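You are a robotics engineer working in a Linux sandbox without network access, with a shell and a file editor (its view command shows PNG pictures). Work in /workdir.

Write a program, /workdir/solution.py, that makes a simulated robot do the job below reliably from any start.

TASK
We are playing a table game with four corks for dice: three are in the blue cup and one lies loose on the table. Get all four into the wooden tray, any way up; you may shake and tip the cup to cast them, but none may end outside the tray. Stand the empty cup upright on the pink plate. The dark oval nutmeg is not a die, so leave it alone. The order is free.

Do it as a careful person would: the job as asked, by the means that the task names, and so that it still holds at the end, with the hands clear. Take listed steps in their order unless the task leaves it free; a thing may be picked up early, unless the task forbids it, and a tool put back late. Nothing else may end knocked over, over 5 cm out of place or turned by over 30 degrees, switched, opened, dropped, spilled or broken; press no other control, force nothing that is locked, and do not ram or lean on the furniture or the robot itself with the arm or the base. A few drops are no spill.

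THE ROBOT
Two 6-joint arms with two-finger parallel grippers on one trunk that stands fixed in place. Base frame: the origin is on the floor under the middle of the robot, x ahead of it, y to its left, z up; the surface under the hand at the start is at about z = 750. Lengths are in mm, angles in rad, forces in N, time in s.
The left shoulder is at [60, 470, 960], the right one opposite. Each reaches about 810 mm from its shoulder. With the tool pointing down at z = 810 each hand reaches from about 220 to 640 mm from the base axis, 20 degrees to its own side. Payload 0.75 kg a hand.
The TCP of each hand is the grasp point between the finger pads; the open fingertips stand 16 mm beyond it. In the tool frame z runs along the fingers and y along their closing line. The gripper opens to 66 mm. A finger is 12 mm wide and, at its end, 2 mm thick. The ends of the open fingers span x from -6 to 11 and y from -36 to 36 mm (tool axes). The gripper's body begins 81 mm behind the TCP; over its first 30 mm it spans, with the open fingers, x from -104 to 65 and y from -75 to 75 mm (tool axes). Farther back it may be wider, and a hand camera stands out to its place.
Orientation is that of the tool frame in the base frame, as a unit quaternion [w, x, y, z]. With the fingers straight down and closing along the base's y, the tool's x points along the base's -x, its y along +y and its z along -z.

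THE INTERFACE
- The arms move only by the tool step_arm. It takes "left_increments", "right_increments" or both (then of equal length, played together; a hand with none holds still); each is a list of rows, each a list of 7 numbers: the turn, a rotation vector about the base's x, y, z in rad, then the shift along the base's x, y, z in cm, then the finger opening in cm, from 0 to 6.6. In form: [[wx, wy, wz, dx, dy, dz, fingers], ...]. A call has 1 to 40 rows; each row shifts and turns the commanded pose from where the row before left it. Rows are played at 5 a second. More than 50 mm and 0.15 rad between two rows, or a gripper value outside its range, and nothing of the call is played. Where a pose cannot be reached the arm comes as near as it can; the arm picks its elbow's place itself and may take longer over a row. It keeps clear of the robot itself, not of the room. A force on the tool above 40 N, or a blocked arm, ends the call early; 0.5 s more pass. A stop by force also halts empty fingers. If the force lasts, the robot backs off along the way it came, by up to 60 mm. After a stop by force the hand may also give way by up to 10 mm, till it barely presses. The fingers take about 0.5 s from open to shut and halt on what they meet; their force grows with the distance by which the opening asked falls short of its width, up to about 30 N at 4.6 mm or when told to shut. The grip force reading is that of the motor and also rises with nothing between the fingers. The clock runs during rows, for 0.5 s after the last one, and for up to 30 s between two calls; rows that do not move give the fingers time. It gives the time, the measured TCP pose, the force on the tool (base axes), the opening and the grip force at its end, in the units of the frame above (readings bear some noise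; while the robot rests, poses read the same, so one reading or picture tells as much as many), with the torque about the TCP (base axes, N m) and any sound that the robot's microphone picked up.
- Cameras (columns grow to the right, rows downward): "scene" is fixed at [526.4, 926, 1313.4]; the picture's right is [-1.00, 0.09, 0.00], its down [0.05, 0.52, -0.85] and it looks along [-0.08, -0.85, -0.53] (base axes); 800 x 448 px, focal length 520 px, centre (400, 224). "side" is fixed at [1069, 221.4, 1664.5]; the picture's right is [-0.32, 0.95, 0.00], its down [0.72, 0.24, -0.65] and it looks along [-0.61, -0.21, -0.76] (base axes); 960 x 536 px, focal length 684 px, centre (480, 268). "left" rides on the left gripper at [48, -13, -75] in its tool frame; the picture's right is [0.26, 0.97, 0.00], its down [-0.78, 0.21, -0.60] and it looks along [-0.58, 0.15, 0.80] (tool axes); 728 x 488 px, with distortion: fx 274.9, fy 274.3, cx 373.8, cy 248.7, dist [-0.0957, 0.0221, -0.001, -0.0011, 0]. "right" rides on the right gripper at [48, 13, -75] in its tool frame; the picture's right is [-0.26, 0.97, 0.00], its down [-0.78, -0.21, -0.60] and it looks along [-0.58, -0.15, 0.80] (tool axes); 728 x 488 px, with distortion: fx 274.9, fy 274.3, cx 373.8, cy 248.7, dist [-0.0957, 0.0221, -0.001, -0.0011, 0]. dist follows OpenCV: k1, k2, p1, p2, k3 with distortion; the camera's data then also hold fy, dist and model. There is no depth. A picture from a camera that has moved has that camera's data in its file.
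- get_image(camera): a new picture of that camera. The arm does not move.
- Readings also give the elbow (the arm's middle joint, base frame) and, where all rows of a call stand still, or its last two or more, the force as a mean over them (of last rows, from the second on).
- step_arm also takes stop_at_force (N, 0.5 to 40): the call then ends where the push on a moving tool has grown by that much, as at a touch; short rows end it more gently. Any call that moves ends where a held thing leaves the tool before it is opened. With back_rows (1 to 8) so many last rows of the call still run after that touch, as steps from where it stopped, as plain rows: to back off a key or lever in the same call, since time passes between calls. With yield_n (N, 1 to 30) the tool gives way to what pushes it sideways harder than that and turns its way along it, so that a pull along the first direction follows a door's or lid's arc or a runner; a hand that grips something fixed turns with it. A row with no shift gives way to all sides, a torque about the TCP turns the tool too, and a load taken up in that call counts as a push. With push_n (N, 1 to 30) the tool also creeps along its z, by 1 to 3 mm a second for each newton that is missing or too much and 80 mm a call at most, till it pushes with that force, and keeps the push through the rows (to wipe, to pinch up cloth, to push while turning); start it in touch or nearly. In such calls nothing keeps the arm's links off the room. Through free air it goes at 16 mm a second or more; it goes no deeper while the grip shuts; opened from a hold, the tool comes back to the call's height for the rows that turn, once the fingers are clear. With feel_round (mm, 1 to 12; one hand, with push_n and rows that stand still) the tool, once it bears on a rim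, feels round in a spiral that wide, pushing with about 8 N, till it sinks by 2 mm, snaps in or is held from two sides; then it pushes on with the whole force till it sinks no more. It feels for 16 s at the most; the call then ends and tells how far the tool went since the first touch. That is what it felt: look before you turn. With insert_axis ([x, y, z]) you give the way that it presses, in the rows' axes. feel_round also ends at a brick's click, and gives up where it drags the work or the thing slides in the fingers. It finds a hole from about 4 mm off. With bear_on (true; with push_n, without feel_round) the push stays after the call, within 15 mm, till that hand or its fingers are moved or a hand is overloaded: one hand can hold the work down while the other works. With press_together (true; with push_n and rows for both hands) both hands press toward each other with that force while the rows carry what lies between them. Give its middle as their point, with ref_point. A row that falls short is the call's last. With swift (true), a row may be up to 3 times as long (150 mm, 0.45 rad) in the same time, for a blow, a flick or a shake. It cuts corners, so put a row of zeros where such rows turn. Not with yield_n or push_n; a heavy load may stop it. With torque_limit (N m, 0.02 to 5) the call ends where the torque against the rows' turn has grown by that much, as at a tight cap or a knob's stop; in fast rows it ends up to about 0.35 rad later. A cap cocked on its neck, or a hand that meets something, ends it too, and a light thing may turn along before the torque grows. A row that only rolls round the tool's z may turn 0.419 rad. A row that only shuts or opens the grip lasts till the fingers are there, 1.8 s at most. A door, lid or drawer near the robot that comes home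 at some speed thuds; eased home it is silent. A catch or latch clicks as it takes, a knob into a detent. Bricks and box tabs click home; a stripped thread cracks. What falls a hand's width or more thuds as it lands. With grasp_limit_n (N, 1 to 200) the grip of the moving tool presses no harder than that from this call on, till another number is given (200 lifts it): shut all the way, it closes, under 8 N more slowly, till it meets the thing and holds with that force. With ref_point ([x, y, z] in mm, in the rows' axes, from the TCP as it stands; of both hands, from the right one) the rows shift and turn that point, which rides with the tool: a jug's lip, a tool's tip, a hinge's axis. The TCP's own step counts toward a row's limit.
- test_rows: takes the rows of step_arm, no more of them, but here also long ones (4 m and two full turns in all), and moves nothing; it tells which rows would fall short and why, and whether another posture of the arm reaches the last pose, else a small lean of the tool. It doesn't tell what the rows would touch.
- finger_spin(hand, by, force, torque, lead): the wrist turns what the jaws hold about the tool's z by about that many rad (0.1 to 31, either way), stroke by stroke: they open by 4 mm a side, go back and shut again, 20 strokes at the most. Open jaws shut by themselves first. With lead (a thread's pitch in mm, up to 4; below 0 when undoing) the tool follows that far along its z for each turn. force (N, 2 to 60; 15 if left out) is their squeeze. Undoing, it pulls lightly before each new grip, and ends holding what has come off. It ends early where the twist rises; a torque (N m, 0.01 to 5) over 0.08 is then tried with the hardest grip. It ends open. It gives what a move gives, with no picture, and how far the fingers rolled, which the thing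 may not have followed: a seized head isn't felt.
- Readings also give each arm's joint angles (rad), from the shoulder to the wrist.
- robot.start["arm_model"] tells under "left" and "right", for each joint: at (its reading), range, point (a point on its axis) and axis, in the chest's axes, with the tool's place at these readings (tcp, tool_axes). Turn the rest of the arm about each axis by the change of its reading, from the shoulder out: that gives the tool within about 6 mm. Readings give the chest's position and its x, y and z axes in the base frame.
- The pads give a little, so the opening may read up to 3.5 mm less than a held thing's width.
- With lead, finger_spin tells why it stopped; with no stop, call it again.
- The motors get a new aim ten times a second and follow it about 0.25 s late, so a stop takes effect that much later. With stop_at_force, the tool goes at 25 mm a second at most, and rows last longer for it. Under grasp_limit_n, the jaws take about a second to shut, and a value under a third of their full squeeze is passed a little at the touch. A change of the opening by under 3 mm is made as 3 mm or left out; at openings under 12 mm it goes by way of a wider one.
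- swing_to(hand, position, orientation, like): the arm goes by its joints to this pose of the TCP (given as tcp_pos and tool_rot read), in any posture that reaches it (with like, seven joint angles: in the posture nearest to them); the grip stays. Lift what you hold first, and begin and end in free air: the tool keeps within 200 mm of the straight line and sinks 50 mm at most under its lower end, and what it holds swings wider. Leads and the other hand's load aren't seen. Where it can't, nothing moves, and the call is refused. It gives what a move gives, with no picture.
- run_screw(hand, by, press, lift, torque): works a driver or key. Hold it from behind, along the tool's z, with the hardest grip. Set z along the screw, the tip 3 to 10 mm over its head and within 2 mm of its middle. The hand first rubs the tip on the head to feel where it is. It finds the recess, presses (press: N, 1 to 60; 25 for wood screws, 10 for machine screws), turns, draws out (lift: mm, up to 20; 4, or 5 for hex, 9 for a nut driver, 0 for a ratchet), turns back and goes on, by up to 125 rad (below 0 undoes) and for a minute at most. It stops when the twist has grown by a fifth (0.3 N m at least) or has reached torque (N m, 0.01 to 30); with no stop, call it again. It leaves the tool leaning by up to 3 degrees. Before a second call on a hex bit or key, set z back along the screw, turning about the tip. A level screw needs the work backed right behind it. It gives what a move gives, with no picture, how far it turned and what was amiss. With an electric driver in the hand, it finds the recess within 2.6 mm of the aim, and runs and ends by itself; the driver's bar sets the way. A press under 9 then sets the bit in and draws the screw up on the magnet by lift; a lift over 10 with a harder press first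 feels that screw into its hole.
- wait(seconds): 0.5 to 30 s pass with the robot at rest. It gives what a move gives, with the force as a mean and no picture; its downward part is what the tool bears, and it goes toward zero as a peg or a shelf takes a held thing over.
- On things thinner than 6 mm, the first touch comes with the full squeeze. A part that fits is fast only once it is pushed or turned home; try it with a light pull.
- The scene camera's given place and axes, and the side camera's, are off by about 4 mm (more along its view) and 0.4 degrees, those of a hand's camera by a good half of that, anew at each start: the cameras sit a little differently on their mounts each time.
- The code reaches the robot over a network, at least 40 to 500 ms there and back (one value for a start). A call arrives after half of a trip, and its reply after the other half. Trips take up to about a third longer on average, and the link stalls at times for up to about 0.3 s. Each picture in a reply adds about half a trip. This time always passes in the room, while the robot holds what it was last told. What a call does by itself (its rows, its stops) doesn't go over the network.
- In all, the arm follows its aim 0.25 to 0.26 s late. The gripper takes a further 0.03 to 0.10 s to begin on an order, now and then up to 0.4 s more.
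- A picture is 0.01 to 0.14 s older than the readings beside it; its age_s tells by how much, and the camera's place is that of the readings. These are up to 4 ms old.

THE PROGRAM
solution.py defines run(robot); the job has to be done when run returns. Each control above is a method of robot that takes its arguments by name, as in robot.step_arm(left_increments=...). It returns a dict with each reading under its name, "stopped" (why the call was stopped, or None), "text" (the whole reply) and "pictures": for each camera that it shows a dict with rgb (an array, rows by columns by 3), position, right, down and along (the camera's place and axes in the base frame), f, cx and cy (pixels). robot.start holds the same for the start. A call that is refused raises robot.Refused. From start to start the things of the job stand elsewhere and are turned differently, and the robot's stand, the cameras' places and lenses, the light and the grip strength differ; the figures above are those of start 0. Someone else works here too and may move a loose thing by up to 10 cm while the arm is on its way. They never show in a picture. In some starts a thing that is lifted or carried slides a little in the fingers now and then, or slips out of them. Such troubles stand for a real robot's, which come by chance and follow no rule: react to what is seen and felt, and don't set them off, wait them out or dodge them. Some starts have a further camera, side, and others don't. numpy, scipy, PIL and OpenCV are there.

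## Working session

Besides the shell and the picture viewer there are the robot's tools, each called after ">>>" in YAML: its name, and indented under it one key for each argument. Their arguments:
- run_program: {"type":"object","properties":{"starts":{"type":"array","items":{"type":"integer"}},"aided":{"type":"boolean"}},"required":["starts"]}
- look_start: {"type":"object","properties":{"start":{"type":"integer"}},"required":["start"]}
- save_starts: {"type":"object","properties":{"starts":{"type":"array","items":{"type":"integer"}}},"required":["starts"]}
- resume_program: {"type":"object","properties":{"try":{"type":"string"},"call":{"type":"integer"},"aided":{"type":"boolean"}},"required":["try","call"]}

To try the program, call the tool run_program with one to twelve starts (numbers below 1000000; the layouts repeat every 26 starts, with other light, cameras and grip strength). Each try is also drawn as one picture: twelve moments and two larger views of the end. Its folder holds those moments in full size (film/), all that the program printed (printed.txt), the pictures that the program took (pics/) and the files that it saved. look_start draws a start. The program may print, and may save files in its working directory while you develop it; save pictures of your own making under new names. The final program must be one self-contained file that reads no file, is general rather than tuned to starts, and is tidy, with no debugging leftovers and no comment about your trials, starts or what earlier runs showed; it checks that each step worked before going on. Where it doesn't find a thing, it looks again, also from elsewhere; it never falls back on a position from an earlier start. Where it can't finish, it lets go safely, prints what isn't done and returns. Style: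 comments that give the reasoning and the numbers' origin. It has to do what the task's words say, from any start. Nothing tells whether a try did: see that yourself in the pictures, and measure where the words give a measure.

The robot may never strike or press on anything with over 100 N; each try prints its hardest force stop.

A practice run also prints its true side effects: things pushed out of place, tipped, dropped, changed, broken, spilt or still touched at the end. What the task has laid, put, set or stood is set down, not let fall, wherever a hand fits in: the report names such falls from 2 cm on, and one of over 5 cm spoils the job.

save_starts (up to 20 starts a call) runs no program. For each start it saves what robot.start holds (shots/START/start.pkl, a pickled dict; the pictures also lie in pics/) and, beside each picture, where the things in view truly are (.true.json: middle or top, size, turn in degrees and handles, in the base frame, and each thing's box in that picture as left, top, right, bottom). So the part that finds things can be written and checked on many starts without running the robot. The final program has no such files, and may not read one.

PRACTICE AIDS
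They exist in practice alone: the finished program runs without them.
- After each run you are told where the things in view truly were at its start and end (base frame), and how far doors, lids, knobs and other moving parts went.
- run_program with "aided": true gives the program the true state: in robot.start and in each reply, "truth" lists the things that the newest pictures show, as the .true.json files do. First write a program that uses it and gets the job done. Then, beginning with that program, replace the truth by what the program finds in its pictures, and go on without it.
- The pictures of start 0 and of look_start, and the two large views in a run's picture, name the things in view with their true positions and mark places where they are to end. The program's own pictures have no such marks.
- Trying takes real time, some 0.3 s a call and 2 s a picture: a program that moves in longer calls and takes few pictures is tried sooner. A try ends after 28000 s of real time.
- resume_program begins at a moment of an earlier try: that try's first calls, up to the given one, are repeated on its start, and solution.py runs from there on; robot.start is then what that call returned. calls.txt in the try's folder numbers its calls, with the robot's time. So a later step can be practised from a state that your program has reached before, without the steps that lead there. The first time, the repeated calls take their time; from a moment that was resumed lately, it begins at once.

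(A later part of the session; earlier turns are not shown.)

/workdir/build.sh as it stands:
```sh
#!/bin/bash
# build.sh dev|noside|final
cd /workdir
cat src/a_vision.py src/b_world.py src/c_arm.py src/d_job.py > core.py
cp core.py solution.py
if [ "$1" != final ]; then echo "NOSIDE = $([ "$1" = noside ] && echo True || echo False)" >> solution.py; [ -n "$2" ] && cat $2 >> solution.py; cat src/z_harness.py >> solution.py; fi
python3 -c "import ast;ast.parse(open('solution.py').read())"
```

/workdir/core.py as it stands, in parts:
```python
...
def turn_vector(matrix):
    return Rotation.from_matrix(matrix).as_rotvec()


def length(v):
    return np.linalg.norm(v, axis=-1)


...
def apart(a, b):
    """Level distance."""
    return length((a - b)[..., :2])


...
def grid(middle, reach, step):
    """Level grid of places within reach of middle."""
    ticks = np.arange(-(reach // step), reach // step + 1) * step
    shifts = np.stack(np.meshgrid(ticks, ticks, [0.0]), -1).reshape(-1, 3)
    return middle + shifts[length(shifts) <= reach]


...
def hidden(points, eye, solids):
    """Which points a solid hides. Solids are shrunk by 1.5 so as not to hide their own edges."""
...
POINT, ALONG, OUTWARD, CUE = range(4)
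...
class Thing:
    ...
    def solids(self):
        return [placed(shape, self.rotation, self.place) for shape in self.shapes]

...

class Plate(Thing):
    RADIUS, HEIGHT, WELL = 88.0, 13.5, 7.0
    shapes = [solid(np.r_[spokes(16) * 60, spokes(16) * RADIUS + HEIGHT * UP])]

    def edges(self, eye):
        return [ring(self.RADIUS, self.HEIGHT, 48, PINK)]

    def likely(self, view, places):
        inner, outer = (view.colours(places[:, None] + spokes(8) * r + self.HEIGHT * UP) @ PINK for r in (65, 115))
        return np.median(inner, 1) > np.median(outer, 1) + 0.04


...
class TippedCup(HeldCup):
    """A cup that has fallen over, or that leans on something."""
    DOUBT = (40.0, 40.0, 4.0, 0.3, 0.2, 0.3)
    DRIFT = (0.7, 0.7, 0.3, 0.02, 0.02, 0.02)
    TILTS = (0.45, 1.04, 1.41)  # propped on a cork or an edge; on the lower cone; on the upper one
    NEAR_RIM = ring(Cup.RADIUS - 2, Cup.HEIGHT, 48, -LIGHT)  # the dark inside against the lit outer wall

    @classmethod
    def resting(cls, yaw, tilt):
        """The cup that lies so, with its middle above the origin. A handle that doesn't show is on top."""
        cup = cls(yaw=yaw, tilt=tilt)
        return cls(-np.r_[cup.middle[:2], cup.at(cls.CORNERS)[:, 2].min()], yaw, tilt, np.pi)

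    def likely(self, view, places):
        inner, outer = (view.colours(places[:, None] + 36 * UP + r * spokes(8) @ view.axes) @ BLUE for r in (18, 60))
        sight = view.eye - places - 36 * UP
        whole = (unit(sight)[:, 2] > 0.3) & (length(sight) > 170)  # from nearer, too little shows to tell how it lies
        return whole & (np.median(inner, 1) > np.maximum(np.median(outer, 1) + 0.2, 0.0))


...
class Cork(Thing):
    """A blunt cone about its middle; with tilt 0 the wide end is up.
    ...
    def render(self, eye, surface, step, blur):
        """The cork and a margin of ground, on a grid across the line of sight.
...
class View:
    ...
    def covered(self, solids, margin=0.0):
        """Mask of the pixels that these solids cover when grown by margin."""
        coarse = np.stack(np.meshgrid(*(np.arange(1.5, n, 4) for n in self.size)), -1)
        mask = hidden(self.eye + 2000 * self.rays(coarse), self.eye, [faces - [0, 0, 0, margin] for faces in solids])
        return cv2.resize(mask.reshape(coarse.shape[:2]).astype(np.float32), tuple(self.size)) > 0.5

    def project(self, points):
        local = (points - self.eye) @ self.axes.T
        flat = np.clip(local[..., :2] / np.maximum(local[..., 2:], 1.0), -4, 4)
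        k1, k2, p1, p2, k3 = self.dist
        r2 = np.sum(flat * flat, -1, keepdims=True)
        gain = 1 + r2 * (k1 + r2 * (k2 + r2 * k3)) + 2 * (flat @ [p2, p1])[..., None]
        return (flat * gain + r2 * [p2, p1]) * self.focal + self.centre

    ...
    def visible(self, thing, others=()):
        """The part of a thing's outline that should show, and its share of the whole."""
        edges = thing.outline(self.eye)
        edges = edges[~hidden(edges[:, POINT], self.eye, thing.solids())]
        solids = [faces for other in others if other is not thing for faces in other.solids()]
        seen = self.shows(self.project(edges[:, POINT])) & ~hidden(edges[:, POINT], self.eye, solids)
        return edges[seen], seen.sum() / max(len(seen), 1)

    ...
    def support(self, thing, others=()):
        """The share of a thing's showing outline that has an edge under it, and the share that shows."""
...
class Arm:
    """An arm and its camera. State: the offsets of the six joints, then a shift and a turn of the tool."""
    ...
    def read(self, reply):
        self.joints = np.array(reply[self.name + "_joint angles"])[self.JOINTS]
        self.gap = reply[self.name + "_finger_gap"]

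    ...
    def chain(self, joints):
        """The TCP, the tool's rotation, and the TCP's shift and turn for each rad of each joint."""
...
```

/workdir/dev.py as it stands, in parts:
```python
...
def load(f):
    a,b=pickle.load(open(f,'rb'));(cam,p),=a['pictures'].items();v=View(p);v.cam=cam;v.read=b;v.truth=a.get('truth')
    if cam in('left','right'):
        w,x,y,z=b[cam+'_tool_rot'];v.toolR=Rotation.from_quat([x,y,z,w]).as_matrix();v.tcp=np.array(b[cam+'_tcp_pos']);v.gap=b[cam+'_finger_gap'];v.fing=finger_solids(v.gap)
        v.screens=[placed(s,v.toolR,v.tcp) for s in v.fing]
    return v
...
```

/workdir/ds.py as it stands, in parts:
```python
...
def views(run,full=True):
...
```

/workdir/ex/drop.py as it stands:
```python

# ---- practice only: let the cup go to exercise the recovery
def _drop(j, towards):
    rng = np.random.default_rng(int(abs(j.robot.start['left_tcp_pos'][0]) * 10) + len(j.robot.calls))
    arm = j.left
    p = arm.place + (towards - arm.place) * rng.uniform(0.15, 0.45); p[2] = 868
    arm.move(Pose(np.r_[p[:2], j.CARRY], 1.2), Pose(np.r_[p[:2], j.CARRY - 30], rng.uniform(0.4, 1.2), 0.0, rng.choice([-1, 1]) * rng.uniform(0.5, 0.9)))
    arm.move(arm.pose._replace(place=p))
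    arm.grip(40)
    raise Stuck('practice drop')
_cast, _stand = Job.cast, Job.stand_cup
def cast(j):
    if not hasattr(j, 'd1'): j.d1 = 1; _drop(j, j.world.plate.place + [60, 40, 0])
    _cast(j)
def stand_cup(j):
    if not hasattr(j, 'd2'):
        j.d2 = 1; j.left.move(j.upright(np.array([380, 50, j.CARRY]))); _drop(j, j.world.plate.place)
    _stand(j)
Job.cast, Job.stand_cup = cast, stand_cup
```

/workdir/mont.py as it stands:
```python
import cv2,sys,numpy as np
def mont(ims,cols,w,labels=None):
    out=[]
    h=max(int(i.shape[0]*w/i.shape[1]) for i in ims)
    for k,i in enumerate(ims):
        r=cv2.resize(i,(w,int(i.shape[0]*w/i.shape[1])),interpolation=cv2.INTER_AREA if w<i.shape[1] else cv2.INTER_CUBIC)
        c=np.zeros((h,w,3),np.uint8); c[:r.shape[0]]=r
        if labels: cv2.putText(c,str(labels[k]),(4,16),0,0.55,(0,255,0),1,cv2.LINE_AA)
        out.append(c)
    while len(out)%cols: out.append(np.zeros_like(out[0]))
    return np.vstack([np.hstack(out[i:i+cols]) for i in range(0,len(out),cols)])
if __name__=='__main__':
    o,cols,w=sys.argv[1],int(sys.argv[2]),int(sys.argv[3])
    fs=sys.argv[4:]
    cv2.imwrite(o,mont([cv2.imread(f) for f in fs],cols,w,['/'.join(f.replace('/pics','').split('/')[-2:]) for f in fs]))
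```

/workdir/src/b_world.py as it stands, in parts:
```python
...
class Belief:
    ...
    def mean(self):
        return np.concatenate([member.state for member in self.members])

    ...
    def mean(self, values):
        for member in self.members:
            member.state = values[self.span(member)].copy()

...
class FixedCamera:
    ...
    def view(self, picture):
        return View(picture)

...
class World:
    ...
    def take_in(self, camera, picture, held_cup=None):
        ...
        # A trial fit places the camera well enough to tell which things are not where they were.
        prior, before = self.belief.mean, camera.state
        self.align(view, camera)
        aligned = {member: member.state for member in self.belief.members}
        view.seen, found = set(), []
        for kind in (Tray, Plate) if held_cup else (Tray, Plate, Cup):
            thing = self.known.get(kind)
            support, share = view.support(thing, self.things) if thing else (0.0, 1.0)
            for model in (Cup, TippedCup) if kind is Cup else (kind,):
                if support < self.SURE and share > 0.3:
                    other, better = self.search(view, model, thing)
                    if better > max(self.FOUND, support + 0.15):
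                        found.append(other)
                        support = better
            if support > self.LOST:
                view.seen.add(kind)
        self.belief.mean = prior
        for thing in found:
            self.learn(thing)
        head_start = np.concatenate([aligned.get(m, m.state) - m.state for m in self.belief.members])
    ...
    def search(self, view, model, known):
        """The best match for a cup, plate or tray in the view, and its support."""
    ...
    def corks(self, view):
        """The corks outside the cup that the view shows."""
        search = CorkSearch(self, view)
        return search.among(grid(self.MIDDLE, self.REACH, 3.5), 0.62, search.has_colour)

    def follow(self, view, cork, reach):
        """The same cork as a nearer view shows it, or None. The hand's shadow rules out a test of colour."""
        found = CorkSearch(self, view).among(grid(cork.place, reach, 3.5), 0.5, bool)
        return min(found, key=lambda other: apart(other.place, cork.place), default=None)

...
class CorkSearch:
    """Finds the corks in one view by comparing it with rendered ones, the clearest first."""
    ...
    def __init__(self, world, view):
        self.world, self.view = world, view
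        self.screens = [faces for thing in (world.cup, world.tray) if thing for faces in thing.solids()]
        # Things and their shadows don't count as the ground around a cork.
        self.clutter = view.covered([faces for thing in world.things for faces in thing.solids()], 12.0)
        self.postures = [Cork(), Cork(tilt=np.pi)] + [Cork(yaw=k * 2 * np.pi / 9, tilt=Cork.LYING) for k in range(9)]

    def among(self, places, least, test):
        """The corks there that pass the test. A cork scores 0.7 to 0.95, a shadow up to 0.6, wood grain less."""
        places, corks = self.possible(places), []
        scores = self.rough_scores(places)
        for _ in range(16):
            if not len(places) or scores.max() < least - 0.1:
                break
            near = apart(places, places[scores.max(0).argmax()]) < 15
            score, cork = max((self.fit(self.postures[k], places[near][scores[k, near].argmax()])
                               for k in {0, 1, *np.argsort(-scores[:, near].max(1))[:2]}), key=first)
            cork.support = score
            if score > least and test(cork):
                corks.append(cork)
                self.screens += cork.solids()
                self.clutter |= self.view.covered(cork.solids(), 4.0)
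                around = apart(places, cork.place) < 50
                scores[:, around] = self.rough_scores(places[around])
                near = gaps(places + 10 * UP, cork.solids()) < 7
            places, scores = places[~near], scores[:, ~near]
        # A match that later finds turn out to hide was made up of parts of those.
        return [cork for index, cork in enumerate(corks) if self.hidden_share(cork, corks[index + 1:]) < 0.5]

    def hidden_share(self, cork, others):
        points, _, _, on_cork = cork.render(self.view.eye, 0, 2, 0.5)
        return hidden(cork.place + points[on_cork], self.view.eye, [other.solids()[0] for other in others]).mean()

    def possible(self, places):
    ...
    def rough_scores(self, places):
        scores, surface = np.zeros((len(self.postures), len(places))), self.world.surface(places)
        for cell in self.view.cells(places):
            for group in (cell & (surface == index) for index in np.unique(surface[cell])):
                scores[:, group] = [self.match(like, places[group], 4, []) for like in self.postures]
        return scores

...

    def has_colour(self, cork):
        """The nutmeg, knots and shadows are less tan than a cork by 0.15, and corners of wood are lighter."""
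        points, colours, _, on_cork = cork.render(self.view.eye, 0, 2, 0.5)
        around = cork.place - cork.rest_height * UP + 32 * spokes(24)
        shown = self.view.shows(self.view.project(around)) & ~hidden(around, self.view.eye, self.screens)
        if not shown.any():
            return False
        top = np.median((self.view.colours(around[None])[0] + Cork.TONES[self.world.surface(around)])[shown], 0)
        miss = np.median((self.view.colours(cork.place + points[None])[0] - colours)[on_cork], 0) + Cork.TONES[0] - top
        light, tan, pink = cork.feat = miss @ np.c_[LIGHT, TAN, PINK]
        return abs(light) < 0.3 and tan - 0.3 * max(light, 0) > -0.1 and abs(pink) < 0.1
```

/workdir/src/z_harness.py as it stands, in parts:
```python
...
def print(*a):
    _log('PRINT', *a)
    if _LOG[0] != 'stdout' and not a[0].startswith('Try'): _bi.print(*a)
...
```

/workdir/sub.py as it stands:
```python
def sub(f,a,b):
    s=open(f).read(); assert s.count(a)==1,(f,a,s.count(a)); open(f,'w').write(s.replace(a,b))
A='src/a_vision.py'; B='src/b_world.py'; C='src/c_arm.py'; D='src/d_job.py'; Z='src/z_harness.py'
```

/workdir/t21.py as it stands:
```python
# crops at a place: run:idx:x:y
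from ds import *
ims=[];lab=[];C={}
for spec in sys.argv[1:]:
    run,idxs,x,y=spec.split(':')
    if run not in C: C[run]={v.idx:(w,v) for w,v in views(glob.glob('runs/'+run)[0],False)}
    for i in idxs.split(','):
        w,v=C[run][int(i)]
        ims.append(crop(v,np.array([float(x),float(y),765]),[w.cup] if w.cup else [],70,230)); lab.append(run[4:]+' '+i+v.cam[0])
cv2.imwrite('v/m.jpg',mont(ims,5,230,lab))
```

```bash
cd /workdir && OMP_NUM_THREADS=1 python3 - <<'EOF'
from ds import *
g=CorkSearch.has_colour
def f(s,c):
    r=g(s,c); print('  ',c.place,c.lying,'%.2f'%c.support,r,(c.feat*100).round()); return r
CorkSearch.has_colour=f
for w,v in views('runs/018_start8'):
    if v.idx in (126,140,144,145):
        print(v.idx); w.corks(v); s=CorkSearch(w,v); P=s.possible(grid(np.array([546,-44,750.]),10,3.5)); print(len(P),len(P) and s.rough_scores(P).max())
EOF
grep -e look6[0-9] -e look7[0-8] -e TRUE runs/018_start9/log.txt | sed -n '/look61/,/look78/p' | sed 's/Tray.*Plate[^ ]* *[^T]*//' | cut -c1-130;  OMP_NUM_THREADS=1 python3 t21.py 018_start8:126:585:-77 018_start8:126:496:44 018_start9:62,64,65,66,69,70,73,78:440:10
```

```text
126
   [602.  -82.  759.9] True 0.76 False [ 24. -10.   3.]
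   [585. -77. 764.] False 0.75 True [ 6. -5.  2.]
   [425.  172.5 764. ] False 0.69 False [ 61. -10.  -4.]
   [496.5  44.  764. ] False 0.63 True [14.  3.  4.]
25 0.02808770581408187
140
   [380.  125.5 764. ] False 0.71 False [ 92.  -6. -12.]
   [338.  84. 764.] False 0.76 False [ 92. -13. -10.]
   [548.  -54.  759.9] True 0.76 False [23. -8.  3.]
   [308.  55. 764.] False 0.74 False [ 88. -17.  -7.]
   [326.  72. 764.] False 0.76 False [ 90. -14.  -8.]
   [350.  97. 764.] False 0.74 False [ 90. -14.  -9.]
   [257.5  -8.  759.9] True 0.78 False [ 28. -13.   2.]
   [366.  111.5 764. ] False 0.72 False [ 90. -12. -10.]
   [277.5  24.5 764. ] False 0.71 False [ 99. -17.  -7.]
   [290.5  37.5 764. ] False 0.71 False [ 94. -15.  -9.]
   [275.   11.  759.9] True 0.68 False [ 87. -22.  -4.]
   [350.   76.  759.9] True 0.66 False [ 88. -25.  -6.]
   [379.  103.5 759.9] True 0.68 False [ 79. -24.  -3.]
   [368.   93.  759.9] True 0.68 False [ 82. -24.  -3.]
   [336.   66.  759.9] True 0.68 False [ 85. -15.  -8.]
25 0.7185081224121058
144
25 0.5608838702999658
145
20 0.48402244819279433
    look61 left 0.1s 
      TRUE cork 494 28 764 180 129; cork 598 243 769 86 -6; cork 656 161 773 180 8; side 444 -131 758 0 -138; teac 443 31 780 46 1
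    look62 scene 0.5s TippedCup[443.3 -45.9 780.2]81[  75 -179] s0.90/0.74 
    look63 left 0.8s TippedCup[442.6 -36.2 780.9]80[  72 -179] s0.69/0.58 
    look64 left 0.6s 
    look65 right 0.5s TippedCup[428.3 -12.4 781.2]59[  71 -179] s0.73/1.00 
    look66 left 0.8s TippedCup?[428.6 -12.2 781.2]59[  71 -179] s0.22/0.95 
    look67 scene 0.2s TippedCup[427.3 -13.5 783.9]60[  68 -179] s0.74/0.73 
    look68 left 0.7s TippedCup[427.2 -13.3 783.7]61[  68 -179] s0.66/0.38 
    look69 left 0.6s 
    look70 right 0.5s TippedCup[428.5 -12.6 781.4]59[  71 -179] s0.72/1.00 
    look71 right 1.0s TippedCup[428.9 -12.4 780.8]59[  71 -179] s0.54/0.82 
    look72 right 0.7s TippedCup[429.2 -11.7 780.8]59[  72 -179] s0.43/0.76 
    look73 right 0.3s TippedCup?[429.2 -11.7 780.8]59[  72 -179] s0.21/0.66 
    look74 scene 0.5s TippedCup[444.7 -50.6 780.3]83[  77 -179] s0.89/0.74 
    look75 left 0.2s TippedCup[445.2 -36.9 780.7]82[  72 -179] s0.75/0.52 
    look76 left 0.6s 
    look77 right 0.5s TippedCup[427.9 -13.1 780.9]60[  71 -179] s0.71/1.00 
    look78 right 0.8s TippedCup[436.1  -6.  766.2]65[  48 -179] s0.87/1.00 
```

View /workdir/v/m.jpg

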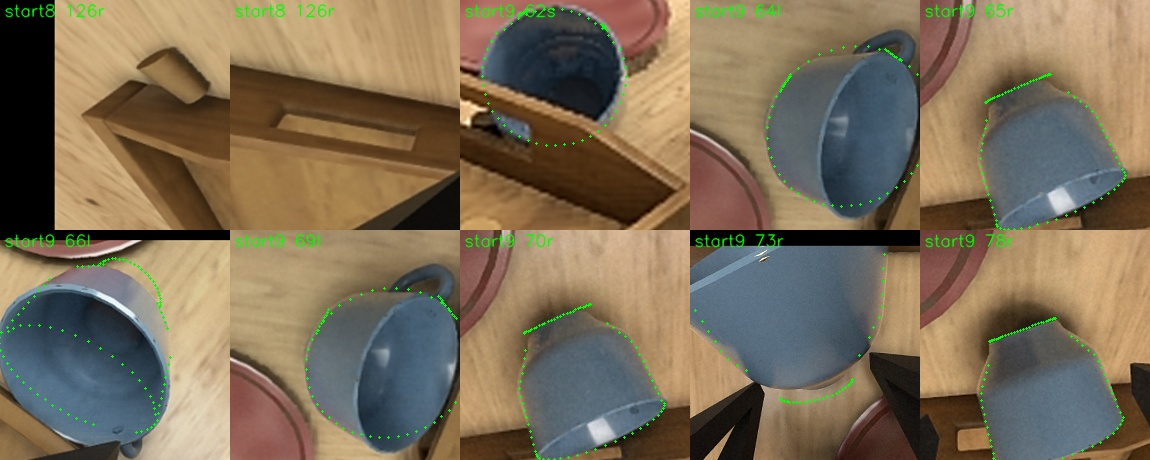

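```bash
cd /workdir && python3 - <<'EOF'
from sub import *
sub(B,"""            for model in (Cup, TippedCup) if kind is Cup else (kind,):
                if support < self.SURE and share > 0.3:
""","""            if support < self.SURE and share > 0.3:
                for model in (Cup, TippedCup) if kind is Cup else (kind,):
""")
sub(A,"TILTS = (0.45, 1.04, 1.41)  # propped on a cork or an edge; on the lower cone; on the upper one","TILTS = (0.45, 0.75, 1.04, 1.41)  # twice propped on something; on its lower cone; on its upper one")
sub(B,"""        return [cork for index, cork in enumerate(corks) if self.hidden_share(cork, corks[index + 1:]) < 0.5]

    def hidden_share(self, cork, others):
        points, _, _, on_cork = cork.render(self.view.eye, 0, 2, 0.5)
        return hidden(cork.place + points[on_cork], self.view.eye, [other.solids()[0] for other in others]).mean()
""","""        return [cork for index, cork in enumerate(corks) if self.overlap(cork, corks[index + 1:], 1.0) < 0.5]

    def overlap(self, cork, things, depth):
        \"\"\"The share of the cork's pixels that the things cover, counting them up to depth times its distance.\"\"\"
        eye = self.view.eye
        points, _, _, on_cork = cork.render(eye, 0, 2, 0.5)
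        return hidden(eye + depth * (cork.place + points[on_cork] - eye), eye, solids_of(things)).mean()
""")
sub(B,"""        self.screens = [faces for thing in (world.cup, world.tray) if thing for faces in thing.solids()]""","""        self.screens = solids_of([world.cup, world.tray])""")
sub(B,"view.covered([faces for thing in world.things for faces in thing.solids()], 12.0)","view.covered(solids_of(world.things), 12.0)")
sub(A,"""class Plate(Thing):""","""def solids_of(things):
    return [faces for thing in things if thing for faces in thing.solids()]


class Plate(Thing):""")
sub(A,"solids = [faces for other in others if other is not thing for faces in other.solids()]","solids = solids_of(other for other in others if other is not thing)")
sub(B,"search.has_colour)","search.is_real)")
sub(B,"""    def has_colour(self, cork):
""","""    def is_real(self, cork):
        \"\"\"The corners and slots of the tray's walls are shaded much like a cork.\"\"\"
        return self.overlap(cork, [self.world.tray], 2.0) < 0.7 and self.has_colour(cork)

    def has_colour(self, cork):
""")
sub(B,"        for _ in range(16):","        for _ in range(24):")
EOF
./build.sh noside ex/drop.py; OMP_NUM_THREADS=1 python3 - <<'EOF'
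from ds import *
g=CorkSearch.is_real
def f(s,c):
    r=g(s,c)
    if r or apart(c.place,np.array([560,-50,0]))<60: print('  ',c.place,c.lying,'%.2f ov %.2f'%(c.support,s.overlap(c,[s.world.tray],2)),r)
    return r
CorkSearch.is_real=f
for w,v in views('runs/018_start8'):
    if 123<=v.idx<=141 and not v.args: print(v.idx,end=''); w.corks(v)
    if v.idx==141: c=w.follow(v,Cork((544.5,-43.5,760)),20); print('follow',c and (c.place,c.support))
for w,v in views('runs/018_start9',False):
    if v.idx in (62,64,65,66): c,s=w.search(v,TippedCup,w.cup); print(v.idx,s,c and (c.place,np.degrees(c.state[3:])), w.search(v,Cup,w.cup)[1])
EOF
```

```text
123124125   [543.5 192.5 773. ] False 0.93 ov 0.00 True
   [697.  177.5 768.9] True 0.75 ov 0.00 True
   [664.5 187.5 773. ] False 0.76 ov 0.00 True
126   [602.  -82.  759.9] True 0.76 ov 0.00 False
   [585. -77. 764.] False 0.75 ov 0.00 True
   [496.5  44.  764. ] False 0.63 ov 0.36 True
127   [543. 190. 773.] False 0.93 ov 0.00 True
   [543.5 -44.5 759.9] True 0.78 ov 0.12 True
128129   [661.5 180.5 773. ] False 0.74 ov 0.00 True
   [676.5 166.5 773. ] False 0.81 ov 0.00 True
130   [543. 189. 773.] False 0.88 ov 0.00 True
131132133   [683. 169. 773.] False 0.74 ov 0.00 True
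134135   [542. 191. 773.] False 0.94 ov 0.00 True
136   [661.5 185.5 773. ] False 0.77 ov 0.00 True
137   [544.5 -43.5 759.9] True 0.78 ov 0.03 True
138   [544.5 -43.5 759.9] True 0.74 ov 0.03 True
139   [542. 190. 773.] False 0.94 ov 0.00 True
   [680. 170. 773.] False 0.78 ov 0.00 True
   [662.5 185.5 773. ] False 0.85 ov 0.00 True
140   [548.  -54.  759.9] True 0.76 ov 0.00 False
follow (array([545.5, -45.5, 759.9]), np.float64(0.6884343538834368))
62 0.8924213525796002 (array([444.5, -51.8, 780.9]), array([ 82.8,  77.9, 180. ])) 0.4938277303345502
64 0.6891385253203034 (array([436. ,  -0.2, 765.1]), array([ 63.3,  45.8, 180. ])) 0.5761639142040627
65 0.7296821361291491 (array([428.1, -12.3, 781. ]), array([ 59.1,  72. , 180. ])) 0.5510390605213603
66 0.8485148101144918 (array([438.6,  -2.8, 764.4]), array([ 65.8,  46.1, 180. ])) 0.4380758202094245
```

```bash
cd /workdir && grep -e look12[5-7] runs/018_start8/log.txt | cut -c1-220; OMP_NUM_THREADS=1 python3 - <<'EOF'
from ds import *
for w,v in views('runs/018_start8'):
    if v.idx==126:
        im=cv2.cvtColor(v.rgb,cv2.COLOR_RGB2BGR).copy()
        for t in w.things:
            for q in v.project(v.visible(t)[0][:,POINT]): cv2.circle(im,tuple(np.rint(q).astype(int)),1,(0,255,0),-1)
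        for p in ((585,-77,764),(544.5,-43.5,760),(496.5,44,764)): cv2.circle(im,tuple(v.project(np.array(p,float)).astype(int)),9,(0,0,255),1)
        cv2.imwrite('v/m.jpg',im)
EOF
```

```text
    look125 right 0.1s Plate?[ 499.2 -179.   749.7]1[0 0] s0.00/0.00 Cup?[ 501.1 -167.1  755.3]160 s0.00/0.00 Tray[691.7 188.5 749.8]33 s0.84/0.42 H0.78
    look126 right 0.3s Plate?[ 499.  -179.1  749.6]1[0 0] s0.00/0.19 Cup?[ 500.9 -167.2  755.3]160 s0.00/0.00 Tray?[691.3 188.8 749.7]33 s0.27/0.57 H0.78
    look127 right 0.2s Plate[ 499.  -179.4  749.7]1[0 0] s0.83/0.50 Cup[ 501.2 -167.6  755.3]160 s0.87/0.73 Tray[691.8 188.9 749.7]33 s0.80/0.44 H0.78
```

View /workdir/v/m.jpg

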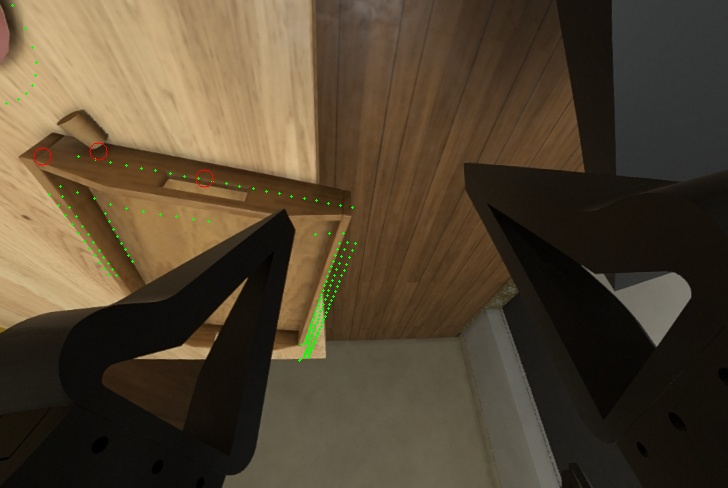

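```bash
cd /workdir && grep -B1 -e 'look12[4-8]' runs/018_start8/log.txt | grep swing | cut -c1-120; cat > t25.py <<'EOF'
from ds import *
for run in sorted(sum([glob.glob(g) for g in sys.argv[1:]],[])):
    st,calls,geo=pickle.load(open(run+'/rec.pkl','rb'))
    class R: start=st
    arms={n:Arm(R,n) for n in('left','right')}; seat={}
    for n,a in arms.items():
        t,r,_=a.chain(a.joints); p=st['pictures'][n]; seat[n]=((p['position']-t)@r,np.array([p[k] for k in('right','down','along')])@r)
    G={g['call']:i for i,g in enumerate(geo)}; E=[]
    for i,(n,kw,o) in enumerate(calls):
        if isinstance(o,str): continue
        if 't' in o:
            h=kw.get('hand') or ('right' if 'right_increments' in kw else 'left'); arms[h].read(o)
        if n=='get_image' and kw['camera'] in arms:
            c=kw['camera']; a=arms[c]; t,r,_=a.chain(a.joints); p=o['pictures'][c]
            E.append((G.get(i,-1),length(t+r@seat[c][0]-p['position']),np.degrees(length(turn_vector(np.array([p[k] for k in('right','down','along')]).T@seat[c][1]@r.T)))))
            keys=list(o)
    E=np.array(E); print(run,np.percentile(E[:,1:],[50,90,100],axis=0).T.round(2).tolist(),[tuple(e.round(1).tolist()) for e in E if e[2]>0.6])
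print(keys)
EOF
OMP_NUM_THREADS=1 python3 t25.py 'runs/018*'
```

```text
  334 swing r t564.5 [331 143 982] q [65 53 25  2 72  0] F [-11 -25  -5] gap 66.1  
  336 swing r t568.1 [303  84 956] q [66 41 50  2 71  0] F [13 27  3] gap 66.1  
  338 swing r t572.1 [246 -43 963] q [66 11 97  2 53 -1] F [ 6 16  2] gap 66.1  
  340 swing r t575.7 [ 189 -173  971] q [ 66 -16 126   2  50  -1] F [ 4 12  3] gap 66.1  
runs/018_start6 [[0.81, 1.69, 2.3], [0.13, 0.23, 0.3]] []
runs/018_start7 [[1.29, 1.81, 2.18], [0.11, 0.18, 0.36]] []
runs/018_start8 [[0.86, 1.4, 2.88], [0.1, 0.19, 0.55]] []
runs/018_start9 [[1.42, 2.3, 2.89], [0.1, 0.19, 0.42]] []
['stopped', 'text', 'taken', 'truth', 'pictures']
```

```bash
cd /workdir && cat > t26.py <<'EOF'
from ds import *
import multiprocessing as mp
def one(run):
    st,calls,geo=pickle.load(open(run+'/rec.pkl','rb'))
    class R: start=st
    arms={n:Arm(R,n) for n in('left','right')}; out=[];N=0
    for w,v in views(run,False):
        if v.cam not in arms: continue
        N+=1
        th=[t for t in (w.tray,w.plate) if t]
        def sc():
            a=np.array([v.support(t,w.things) for t in th]); return (a[:,0]@a[:,1])/max(a[:,1].sum(),1e-6),a[:,1].sum()
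        s0,sh=sc()
        if sh<0.3 or s0>0.55: continue
        a=arms[v.cam]
        for n,kw,o in calls[:geo[v.idx]['call']]:
            if not isinstance(o,str) and 't' in o and (kw.get('hand')==v.cam or v.cam+'_increments' in kw): a.read(o)
        eye,axes=v.eye,v.axes; t,r,_=a.chain(a.joints); best=[]
        for j in range(6):
            b=[]
            for d in np.arange(-0.14,0.14,0.005):
                t2,r2,_=a.chain(a.joints+d*np.eye(6)[j]); M=r2@r.T
                v.eye,v.axes=t2+M@(eye-t),axes@M.T; b.append((sc()[0],j,d))
            best.append(max(b))
        b=max(best); out.append('%s:%d%s %.2f->%.2f j%d %+.0f q%s'%(run[5:],v.idx,v.cam[0],s0,b[0],b[1],np.degrees(b[2]),np.degrees(a.joints).astype(int)))
    return N,out
if __name__=='__main__':
    O=mp.Pool(2).map(one,sorted(sum([glob.glob(g) for g in sys.argv[1:]],[])),1)
    print(sum(o[0] for o in O)); print('\n'.join(sum([o[1] for o in O],[])))
EOF
OMP_NUM_THREADS=1 timeout 570 python3 t26.py 'runs/01[2478]*' | sed 's/_start/_/; s/  */ /g'
```

```text
1380
014_19:5l 0.54->0.54 j3 +0 q[ 55 36 127 9 -51 -2]
014_27:59r 0.47->0.51 j3 -0 q[ 40 65 41 -22 45 46]
017_2:50l 0.37->0.39 j0 +0 q[ 63 40 114 35 -46 -17]
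018_8:67r 0.02->0.35 j1 -7 q[28 40 50 1 70 0]
018_8:88r 0.02->0.52 j2 -5 q[28 39 51 1 70 0]
018_8:126r 0.21->0.52 j4 -4 q[65 40 49 2 70 0]
018_9:134l 0.53->0.54 j1 +6 q[ 57 35 127 0 -51 1]
```

```bash
cd /workdir && python3 - <<'EOF'
from sub import *
sub(B,"search.is_real)","search.has_colour)")
sub(B,"""    def is_real(self, cork):
        \"\"\"The corners and slots of the tray's walls are shaded much like a cork.\"\"\"
        return self.overlap(cork, [self.world.tray], 2.0) < 0.7 and self.has_colour(cork)

""","")
sub(B,"""self.overlap(cork, corks[index + 1:], 1.0) < 0.5]

    def overlap(self, cork, things, depth):
        \"\"\"The share of the cork's pixels that the things cover, counting them up to depth times its distance.\"\"\"
        eye = self.view.eye
        points, _, _, on_cork = cork.render(eye, 0, 2, 0.5)
        return hidden(eye + depth * (cork.place + points[on_cork] - eye), eye, solids_of(things)).mean()
""","""self.hidden_share(cork, corks[index + 1:]) < 0.4]

    def hidden_share(self, cork, others):
        points, _, _, on_cork = cork.render(self.view.eye, 0, 2, 0.5)
        return hidden(cork.place + points[on_cork], self.view.eye, solids_of(others)).mean()
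""")
sub(B,"""        search = CorkSearch(self, view)
        return search.among(grid(self.MIDDLE""","""        if self.tray and Tray not in view.seen and view.visible(self.tray)[1] > 0.3:
            return []  # the hand is not where it is thought to be, so the tray's corners could pass for corks
        search = CorkSearch(self, view)
        return search.among(grid(self.MIDDLE""")
EOF
./build.sh dev
```

```text
(no output)
```

>>> run_program:
  starts: [40,41,42,43,44,45,46,47,48,49,50,51]

```text
start 40: the program ran to its end; ended at 298 s after 167 calls; force stops 0; side effects: none; picture: runs/019_start40/film.png
truly, at the start (base frame, mm): cork middle [316.0, -111.0, 764.0], turned 133.0 degrees; serving tray top [687.0, 178.0, 759.0], turned 55.0 degrees; cork middle [403.0, -35.0, 824.0], turned 45.0 degrees; cork middle [403.0, -35.0, 796.0], turned 45.0 degrees; cork middle [403.0, -35.0, 768.0], turned 45.0 degrees; teacup middle [394.0, -26.0, 783.0], turned 135.0 degrees; side plate middle [467.0, -156.0, 758.0], turned 45.0 degrees; nutmeg middle [391.0, -388.0, 758.0], turned 45.0 degrees
truly, at the end (base frame, mm): cork middle [536.0, 106.0, 773.0], turned 127.0 degrees; serving tray top [687.0, 178.0, 759.0], turned 55.0 degrees; cork middle [439.0, -160.0, 767.0], turned 163.0 degrees; cork middle [669.0, 171.0, 769.0], turned 63.0 degrees; cork middle [691.0, 190.0, 769.0], turned -26.0 degrees; teacup middle [470.0, -141.0, 790.0], turned 126.0 degrees; side plate middle [467.0, -156.0, 758.0], turned 45.0 degrees; nutmeg middle [391.0, -388.0, 758.0], turned 45.0 degrees
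Not done: only 3 of the 4 corks are seen in the tray; a cork lies outside the tray

start 41: the program ran to its end; ended at 138 s after 88 calls; force stops 0; side effects: none; picture: runs/019_start41/film.png
truly, at the start (base frame, mm): cork middle [312.0, 21.0, 764.0], turned -143.0 degrees; serving tray top [658.0, 205.0, 759.0], turned 45.0 degrees; cork middle [403.0, 35.0, 824.0], turned 45.0 degrees; cork middle [403.0, 35.0, 796.0], turned 45.0 degrees; cork middle [403.0, 35.0, 768.0], turned 45.0 degrees; teacup middle [394.0, 45.0, 783.0], turned 135.0 degrees; side plate middle [426.0, -168.0, 758.0], turned 65.0 degrees; nutmeg middle [391.0, -317.0, 758.0], turned 45.0 degrees; wooden tray middle [658.0, 205.0, 781.0], turned 45.0 degrees
truly, at the end (base frame, mm): cork middle [507.0, 159.0, 773.0], turned -151.0 degrees; serving tray top [658.0, 205.0, 759.0], turned 45.0 degrees; cork middle [694.0, 182.0, 769.0], turned 180.0 degrees; cork middle [639.0, 189.0, 773.0], turned 32.0 degrees; cork middle [666.0, 194.0, 769.0], turned 139.0 degrees; teacup middle [423.0, -155.0, 790.0], turned 125.0 degrees; side plate middle [426.0, -168.0, 758.0], turned 65.0 degrees; nutmeg middle [391.0, -317.0, 758.0], turned 45.0 degrees
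Done.

start 42: the program ran to its end; ended at 126 s after 84 calls; force stops 0; side effects: none; picture: runs/019_start42/film.png
truly, at the start (base frame, mm): cork middle [291.0, -63.0, 764.0], turned 109.0 degrees; serving tray top [658.0, 205.0, 759.0], turned 45.0 degrees; cork middle [403.0, 35.0, 824.0], turned 45.0 degrees; cork middle [403.0, 35.0, 796.0], turned 45.0 degrees; cork middle [403.0, 35.0, 768.0], turned 45.0 degrees; teacup middle [394.0, 45.0, 783.0], turned 135.0 degrees; side plate middle [490.0, -93.0, 758.0], turned -46.0 degrees; nutmeg middle [391.0, -317.0, 758.0], turned 45.0 degrees
truly, at the end (base frame, mm): cork middle [508.0, 160.0, 773.0], turned 141.0 degrees; serving tray top [658.0, 205.0, 759.0], turned 45.0 degrees; cork middle [682.0, 209.0, 769.0], turned -10.0 degrees; cork middle [693.0, 176.0, 769.0], turned 68.0 degrees; cork middle [635.0, 200.0, 769.0], turned -129.0 degrees; teacup middle [481.0, -82.0, 790.0], turned 128.0 degrees; side plate middle [490.0, -93.0, 758.0], turned -46.0 degrees; nutmeg middle [391.0, -317.0, 758.0], turned 45.0 degrees
Done.

start 43: the program ran to its end; ended at 232 s after 140 calls; force stops 0; side effects: none; picture: runs/019_start43/film.png
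truly, at the start (base frame, mm): cork middle [368.0, -58.0, 764.0], turned 67.0 degrees; serving tray top [693.0, 170.0, 759.0], turned 45.0 degrees; cork middle [438.0, 0.0, 824.0], turned 45.0 degrees; cork middle [438.0, 0.0, 796.0], turned 45.0 degrees; cork middle [438.0, 0.0, 768.0], turned 45.0 degrees; teacup middle [429.0, 9.0, 783.0], turned 135.0 degrees; side plate middle [482.0, -178.0, 758.0], turned -51.0 degrees; nutmeg middle [427.0, -352.0, 758.0], turned 45.0 degrees; wooden tray middle [693.0, 170.0, 781.0], turned 45.0 degrees
truly, at the end (base frame, mm): cork middle [544.0, 124.0, 773.0], turned 40.0 degrees; serving tray top [693.0, 170.0, 759.0], turned 45.0 degrees; cork middle [746.0, 199.0, 769.0], turned -13.0 degrees; cork middle [690.0, 153.0, 773.0], turned -60.0 degrees; cork middle [676.0, 130.0, 769.0], turned -1.0 degrees; teacup middle [481.0, -166.0, 790.0], turned 128.0 degrees; side plate middle [482.0, -178.0, 758.0], turned -51.0 degrees; nutmeg middle [427.0, -352.0, 758.0], turned 45.0 degrees
Not done: the cup is not seen to be empty

start 44: the program ran to its end; ended at 180 s after 109 calls; force stops 0; side effects: none; picture: runs/019_start44/film.png
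truly, at the start (base frame, mm): cork middle [381.0, -128.0, 764.0], turned 107.0 degrees; serving tray top [663.0, 168.0, 759.0], turned 37.0 degrees; cork middle [403.0, -35.0, 824.0], turned 45.0 degrees; cork middle [403.0, -35.0, 796.0], turned 45.0 degrees; cork middle [403.0, -35.0, 768.0], turned 45.0 degrees; teacup middle [394.0, -26.0, 783.0], turned 135.0 degrees; side plate middle [454.0, -226.0, 758.0], turned 144.0 degrees; nutmeg middle [391.0, -388.0, 758.0], turned 45.0 degrees; wooden tray middle [663.0, 168.0, 781.0], turned 37.0 degrees
truly, at the end (base frame, mm): cork middle [512.0, 152.0, 773.0], turned 136.0 degrees; serving tray top [663.0, 168.0, 759.0], turned 37.0 degrees; cork middle [679.0, 166.0, 769.0], turned -13.0 degrees; cork middle [636.0, 160.0, 769.0], turned 37.0 degrees; cork middle [661.0, 145.0, 773.0], turned 152.0 degrees; teacup middle [449.0, -208.0, 790.0], turned 121.0 degrees; side plate middle [454.0, -226.0, 758.0], turned 144.0 degrees; nutmeg middle [391.0, -388.0, 758.0], turned 45.0 degrees
Done.

start 45: the program ran to its end; ended at 163 s after 89 calls; force stops 0; side effects: none; picture: runs/019_start45/film.png
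truly, at the start (base frame, mm): cork middle [339.0, -16.0, 764.0], turned -21.0 degrees; serving tray top [658.0, 205.0, 759.0], turned 45.0 degrees; cork middle [403.0, 35.0, 824.0], turned 45.0 degrees; cork middle [403.0, 35.0, 796.0], turned 45.0 degrees; cork middle [403.0, 35.0, 768.0], turned 45.0 degrees; teacup middle [394.0, 45.0, 783.0], turned 135.0 degrees; side plate middle [442.0, -166.0, 758.0], turned 37.0 degrees; nutmeg middle [391.0, -317.0, 758.0], turned 45.0 degrees
truly, at the end (base frame, mm): 
Done.

start 46: the program ran to its end; ended at 181 s after 102 calls; force stops 0; side effects: none; picture: runs/019_start46/film.png
truly, at the start (base frame, mm): cork middle [284.0, -20.0, 764.0], turned -26.0 degrees; serving tray top [692.0, 231.0, 759.0], turned -134.0 degrees; cork middle [474.0, 35.0, 824.0], turned 45.0 degrees; cork middle [474.0, 35.0, 796.0], turned 45.0 degrees; cork middle [474.0, 35.0, 768.0], turned 45.0 degrees; teacup middle [464.0, 45.0, 783.0], turned 135.0 degrees; side plate middle [490.0, -161.0, 758.0], turned -142.0 degrees; nutmeg middle [462.0, -317.0, 758.0], turned 45.0 degrees
truly, at the end (base frame, mm): cork middle [541.0, 187.0, 773.0], turned 9.0 degrees; serving tray top [692.0, 231.0, 759.0], turned -134.0 degrees; cork middle [716.0, 222.0, 769.0], turned 153.0 degrees; cork middle [689.0, 234.0, 769.0], turned 180.0 degrees; cork middle [663.0, 195.0, 769.0], turned 2.0 degrees; teacup middle [483.0, -147.0, 790.0], turned 124.0 degrees; side plate middle [490.0, -161.0, 758.0], turned -142.0 degrees; nutmeg middle [462.0, -317.0, 758.0], turned 45.0 degrees
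Done.

start 47: the program ran to its end; ended at 144 s after 86 calls; force stops 0; side effects: none; picture: runs/019_start47/film.png
truly, at the start (base frame, mm): cork middle [416.0, 117.0, 764.0], turned 146.0 degrees; serving tray top [728.0, 205.0, 759.0], turned 45.0 degrees; cork middle [474.0, 35.0, 824.0], turned 45.0 degrees; cork middle [474.0, 35.0, 796.0], turned 45.0 degrees; cork middle [474.0, 35.0, 768.0], turned 45.0 degrees; teacup middle [464.0, 45.0, 783.0], turned 135.0 degrees; side plate middle [525.0, -135.0, 758.0], turned 136.0 degrees; nutmeg middle [462.0, -317.0, 758.0], turned 45.0 degrees
truly, at the end (base frame, mm): 
Done.

start 48: the program ran to its end; ended at 136 s after 87 calls; force stops 0; side effects: none; picture: runs/019_start48/film.png
truly, at the start (base frame, mm): cork middle [317.0, -35.0, 764.0], turned -171.0 degrees; serving tray top [699.0, 303.0, 759.0], turned 51.0 degrees; cork middle [403.0, 35.0, 824.0], turned 45.0 degrees; cork middle [403.0, 35.0, 796.0], turned 45.0 degrees; cork middle [403.0, 35.0, 768.0], turned 45.0 degrees; teacup middle [394.0, 45.0, 783.0], turned 135.0 degrees; side plate middle [444.0, -144.0, 758.0], turned -56.0 degrees; nutmeg middle [391.0, -317.0, 758.0], turned 45.0 degrees
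truly, at the end (base frame, mm): cork middle [548.0, 245.0, 773.0], turned -167.0 degrees; serving tray top [699.0, 303.0, 759.0], turned 51.0 degrees; cork middle [708.0, 313.0, 769.0], turned 7.0 degrees; cork middle [706.0, 286.0, 773.0], turned 138.0 degrees; cork middle [691.0, 269.0, 773.0], turned 165.0 degrees; teacup middle [439.0, -132.0, 790.0], turned 122.0 degrees; side plate middle [444.0, -144.0, 758.0], turned -56.0 degrees; nutmeg middle [391.0, -317.0, 758.0], turned 45.0 degrees
Done.

start 49: the program ran to its end; ended at 147 s after 87 calls; force stops 0; side effects: none; picture: runs/019_start49/film.png
truly, at the start (base frame, mm): cork middle [301.0, -83.0, 764.0], turned -14.0 degrees; serving tray top [728.0, 205.0, 759.0], turned 45.0 degrees; cork middle [474.0, 35.0, 824.0], turned 45.0 degrees; cork middle [474.0, 35.0, 796.0], turned 45.0 degrees; cork middle [474.0, 35.0, 768.0], turned 45.0 degrees; teacup middle [464.0, 45.0, 783.0], turned 135.0 degrees; side plate middle [572.0, -117.0, 758.0], turned -46.0 degrees; nutmeg middle [462.0, -317.0, 758.0], turned 45.0 degrees; wooden tray middle [728.0, 205.0, 781.0], turned 45.0 degrees
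truly, at the end (base frame, mm): cork middle [580.0, 160.0, 773.0], turned 22.0 degrees; serving tray top [728.0, 205.0, 759.0], turned 45.0 degrees; cork middle [747.0, 244.0, 769.0], turned 121.0 degrees; cork middle [733.0, 206.0, 769.0], turned 134.0 degrees; cork middle [697.0, 197.0, 773.0], turned -162.0 degrees; teacup middle [563.0, -105.0, 790.0], turned 132.0 degrees; side plate middle [572.0, -117.0, 758.0], turned -46.0 degrees; nutmeg middle [462.0, -317.0, 758.0], turned 45.0 degrees
Done.

start 50: the program ran to its end; ended at 403 s after 229 calls; force stops 0; side effects: none; picture: runs/019_start50/film.png
truly, at the start (base frame, mm): cork middle [327.0, -32.0, 764.0], turned 157.0 degrees; serving tray top [750.0, 216.0, 759.0], turned 39.0 degrees; cork middle [474.0, 35.0, 824.0], turned 45.0 degrees; cork middle [474.0, 35.0, 796.0], turned 45.0 degrees; cork middle [474.0, 35.0, 768.0], turned 45.0 degrees; teacup middle [464.0, 45.0, 783.0], turned 135.0 degrees; side plate middle [568.0, -108.0, 758.0], turned 146.0 degrees; nutmeg middle [462.0, -317.0, 758.0], turned 45.0 degrees
truly, at the end (base frame, mm): cork middle [599.0, 201.0, 773.0], turned -167.0 degrees; serving tray top [750.0, 216.0, 759.0], turned 38.0 degrees; cork middle [601.0, -153.0, 773.0], turned -45.0 degrees; cork middle [731.0, 257.0, 769.0], turned 100.0 degrees; cork middle [703.0, 216.0, 769.0], turned -72.0 degrees; teacup middle [559.0, -97.0, 790.0], turned 132.0 degrees; side plate middle [568.0, -108.0, 758.0], turned 145.0 degrees; nutmeg middle [462.0, -317.0, 758.0], turned 45.0 degrees
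Not done: only 3 of the 4 corks are seen in the tray

start 51: the program ran to its end; ended at 195 s after 99 calls; force stops 0; side effects: none; picture: runs/019_start51/film.png
truly, at the start (base frame, mm): cork middle [334.0, -7.0, 764.0], turned -113.0 degrees; serving tray top [668.0, 182.0, 759.0], turned 47.0 degrees; cork middle [403.0, 35.0, 824.0], turned 45.0 degrees; cork middle [403.0, 35.0, 796.0], turned 45.0 degrees; cork middle [403.0, 35.0, 768.0], turned 45.0 degrees; teacup middle [394.0, 45.0, 783.0], turned 135.0 degrees; side plate middle [436.0, -163.0, 758.0], turned -119.0 degrees; nutmeg middle [391.0, -317.0, 758.0], turned 45.0 degrees; wooden tray middle [668.0, 182.0, 781.0], turned 47.0 degrees
truly, at the end (base frame, mm): 
Done.
```

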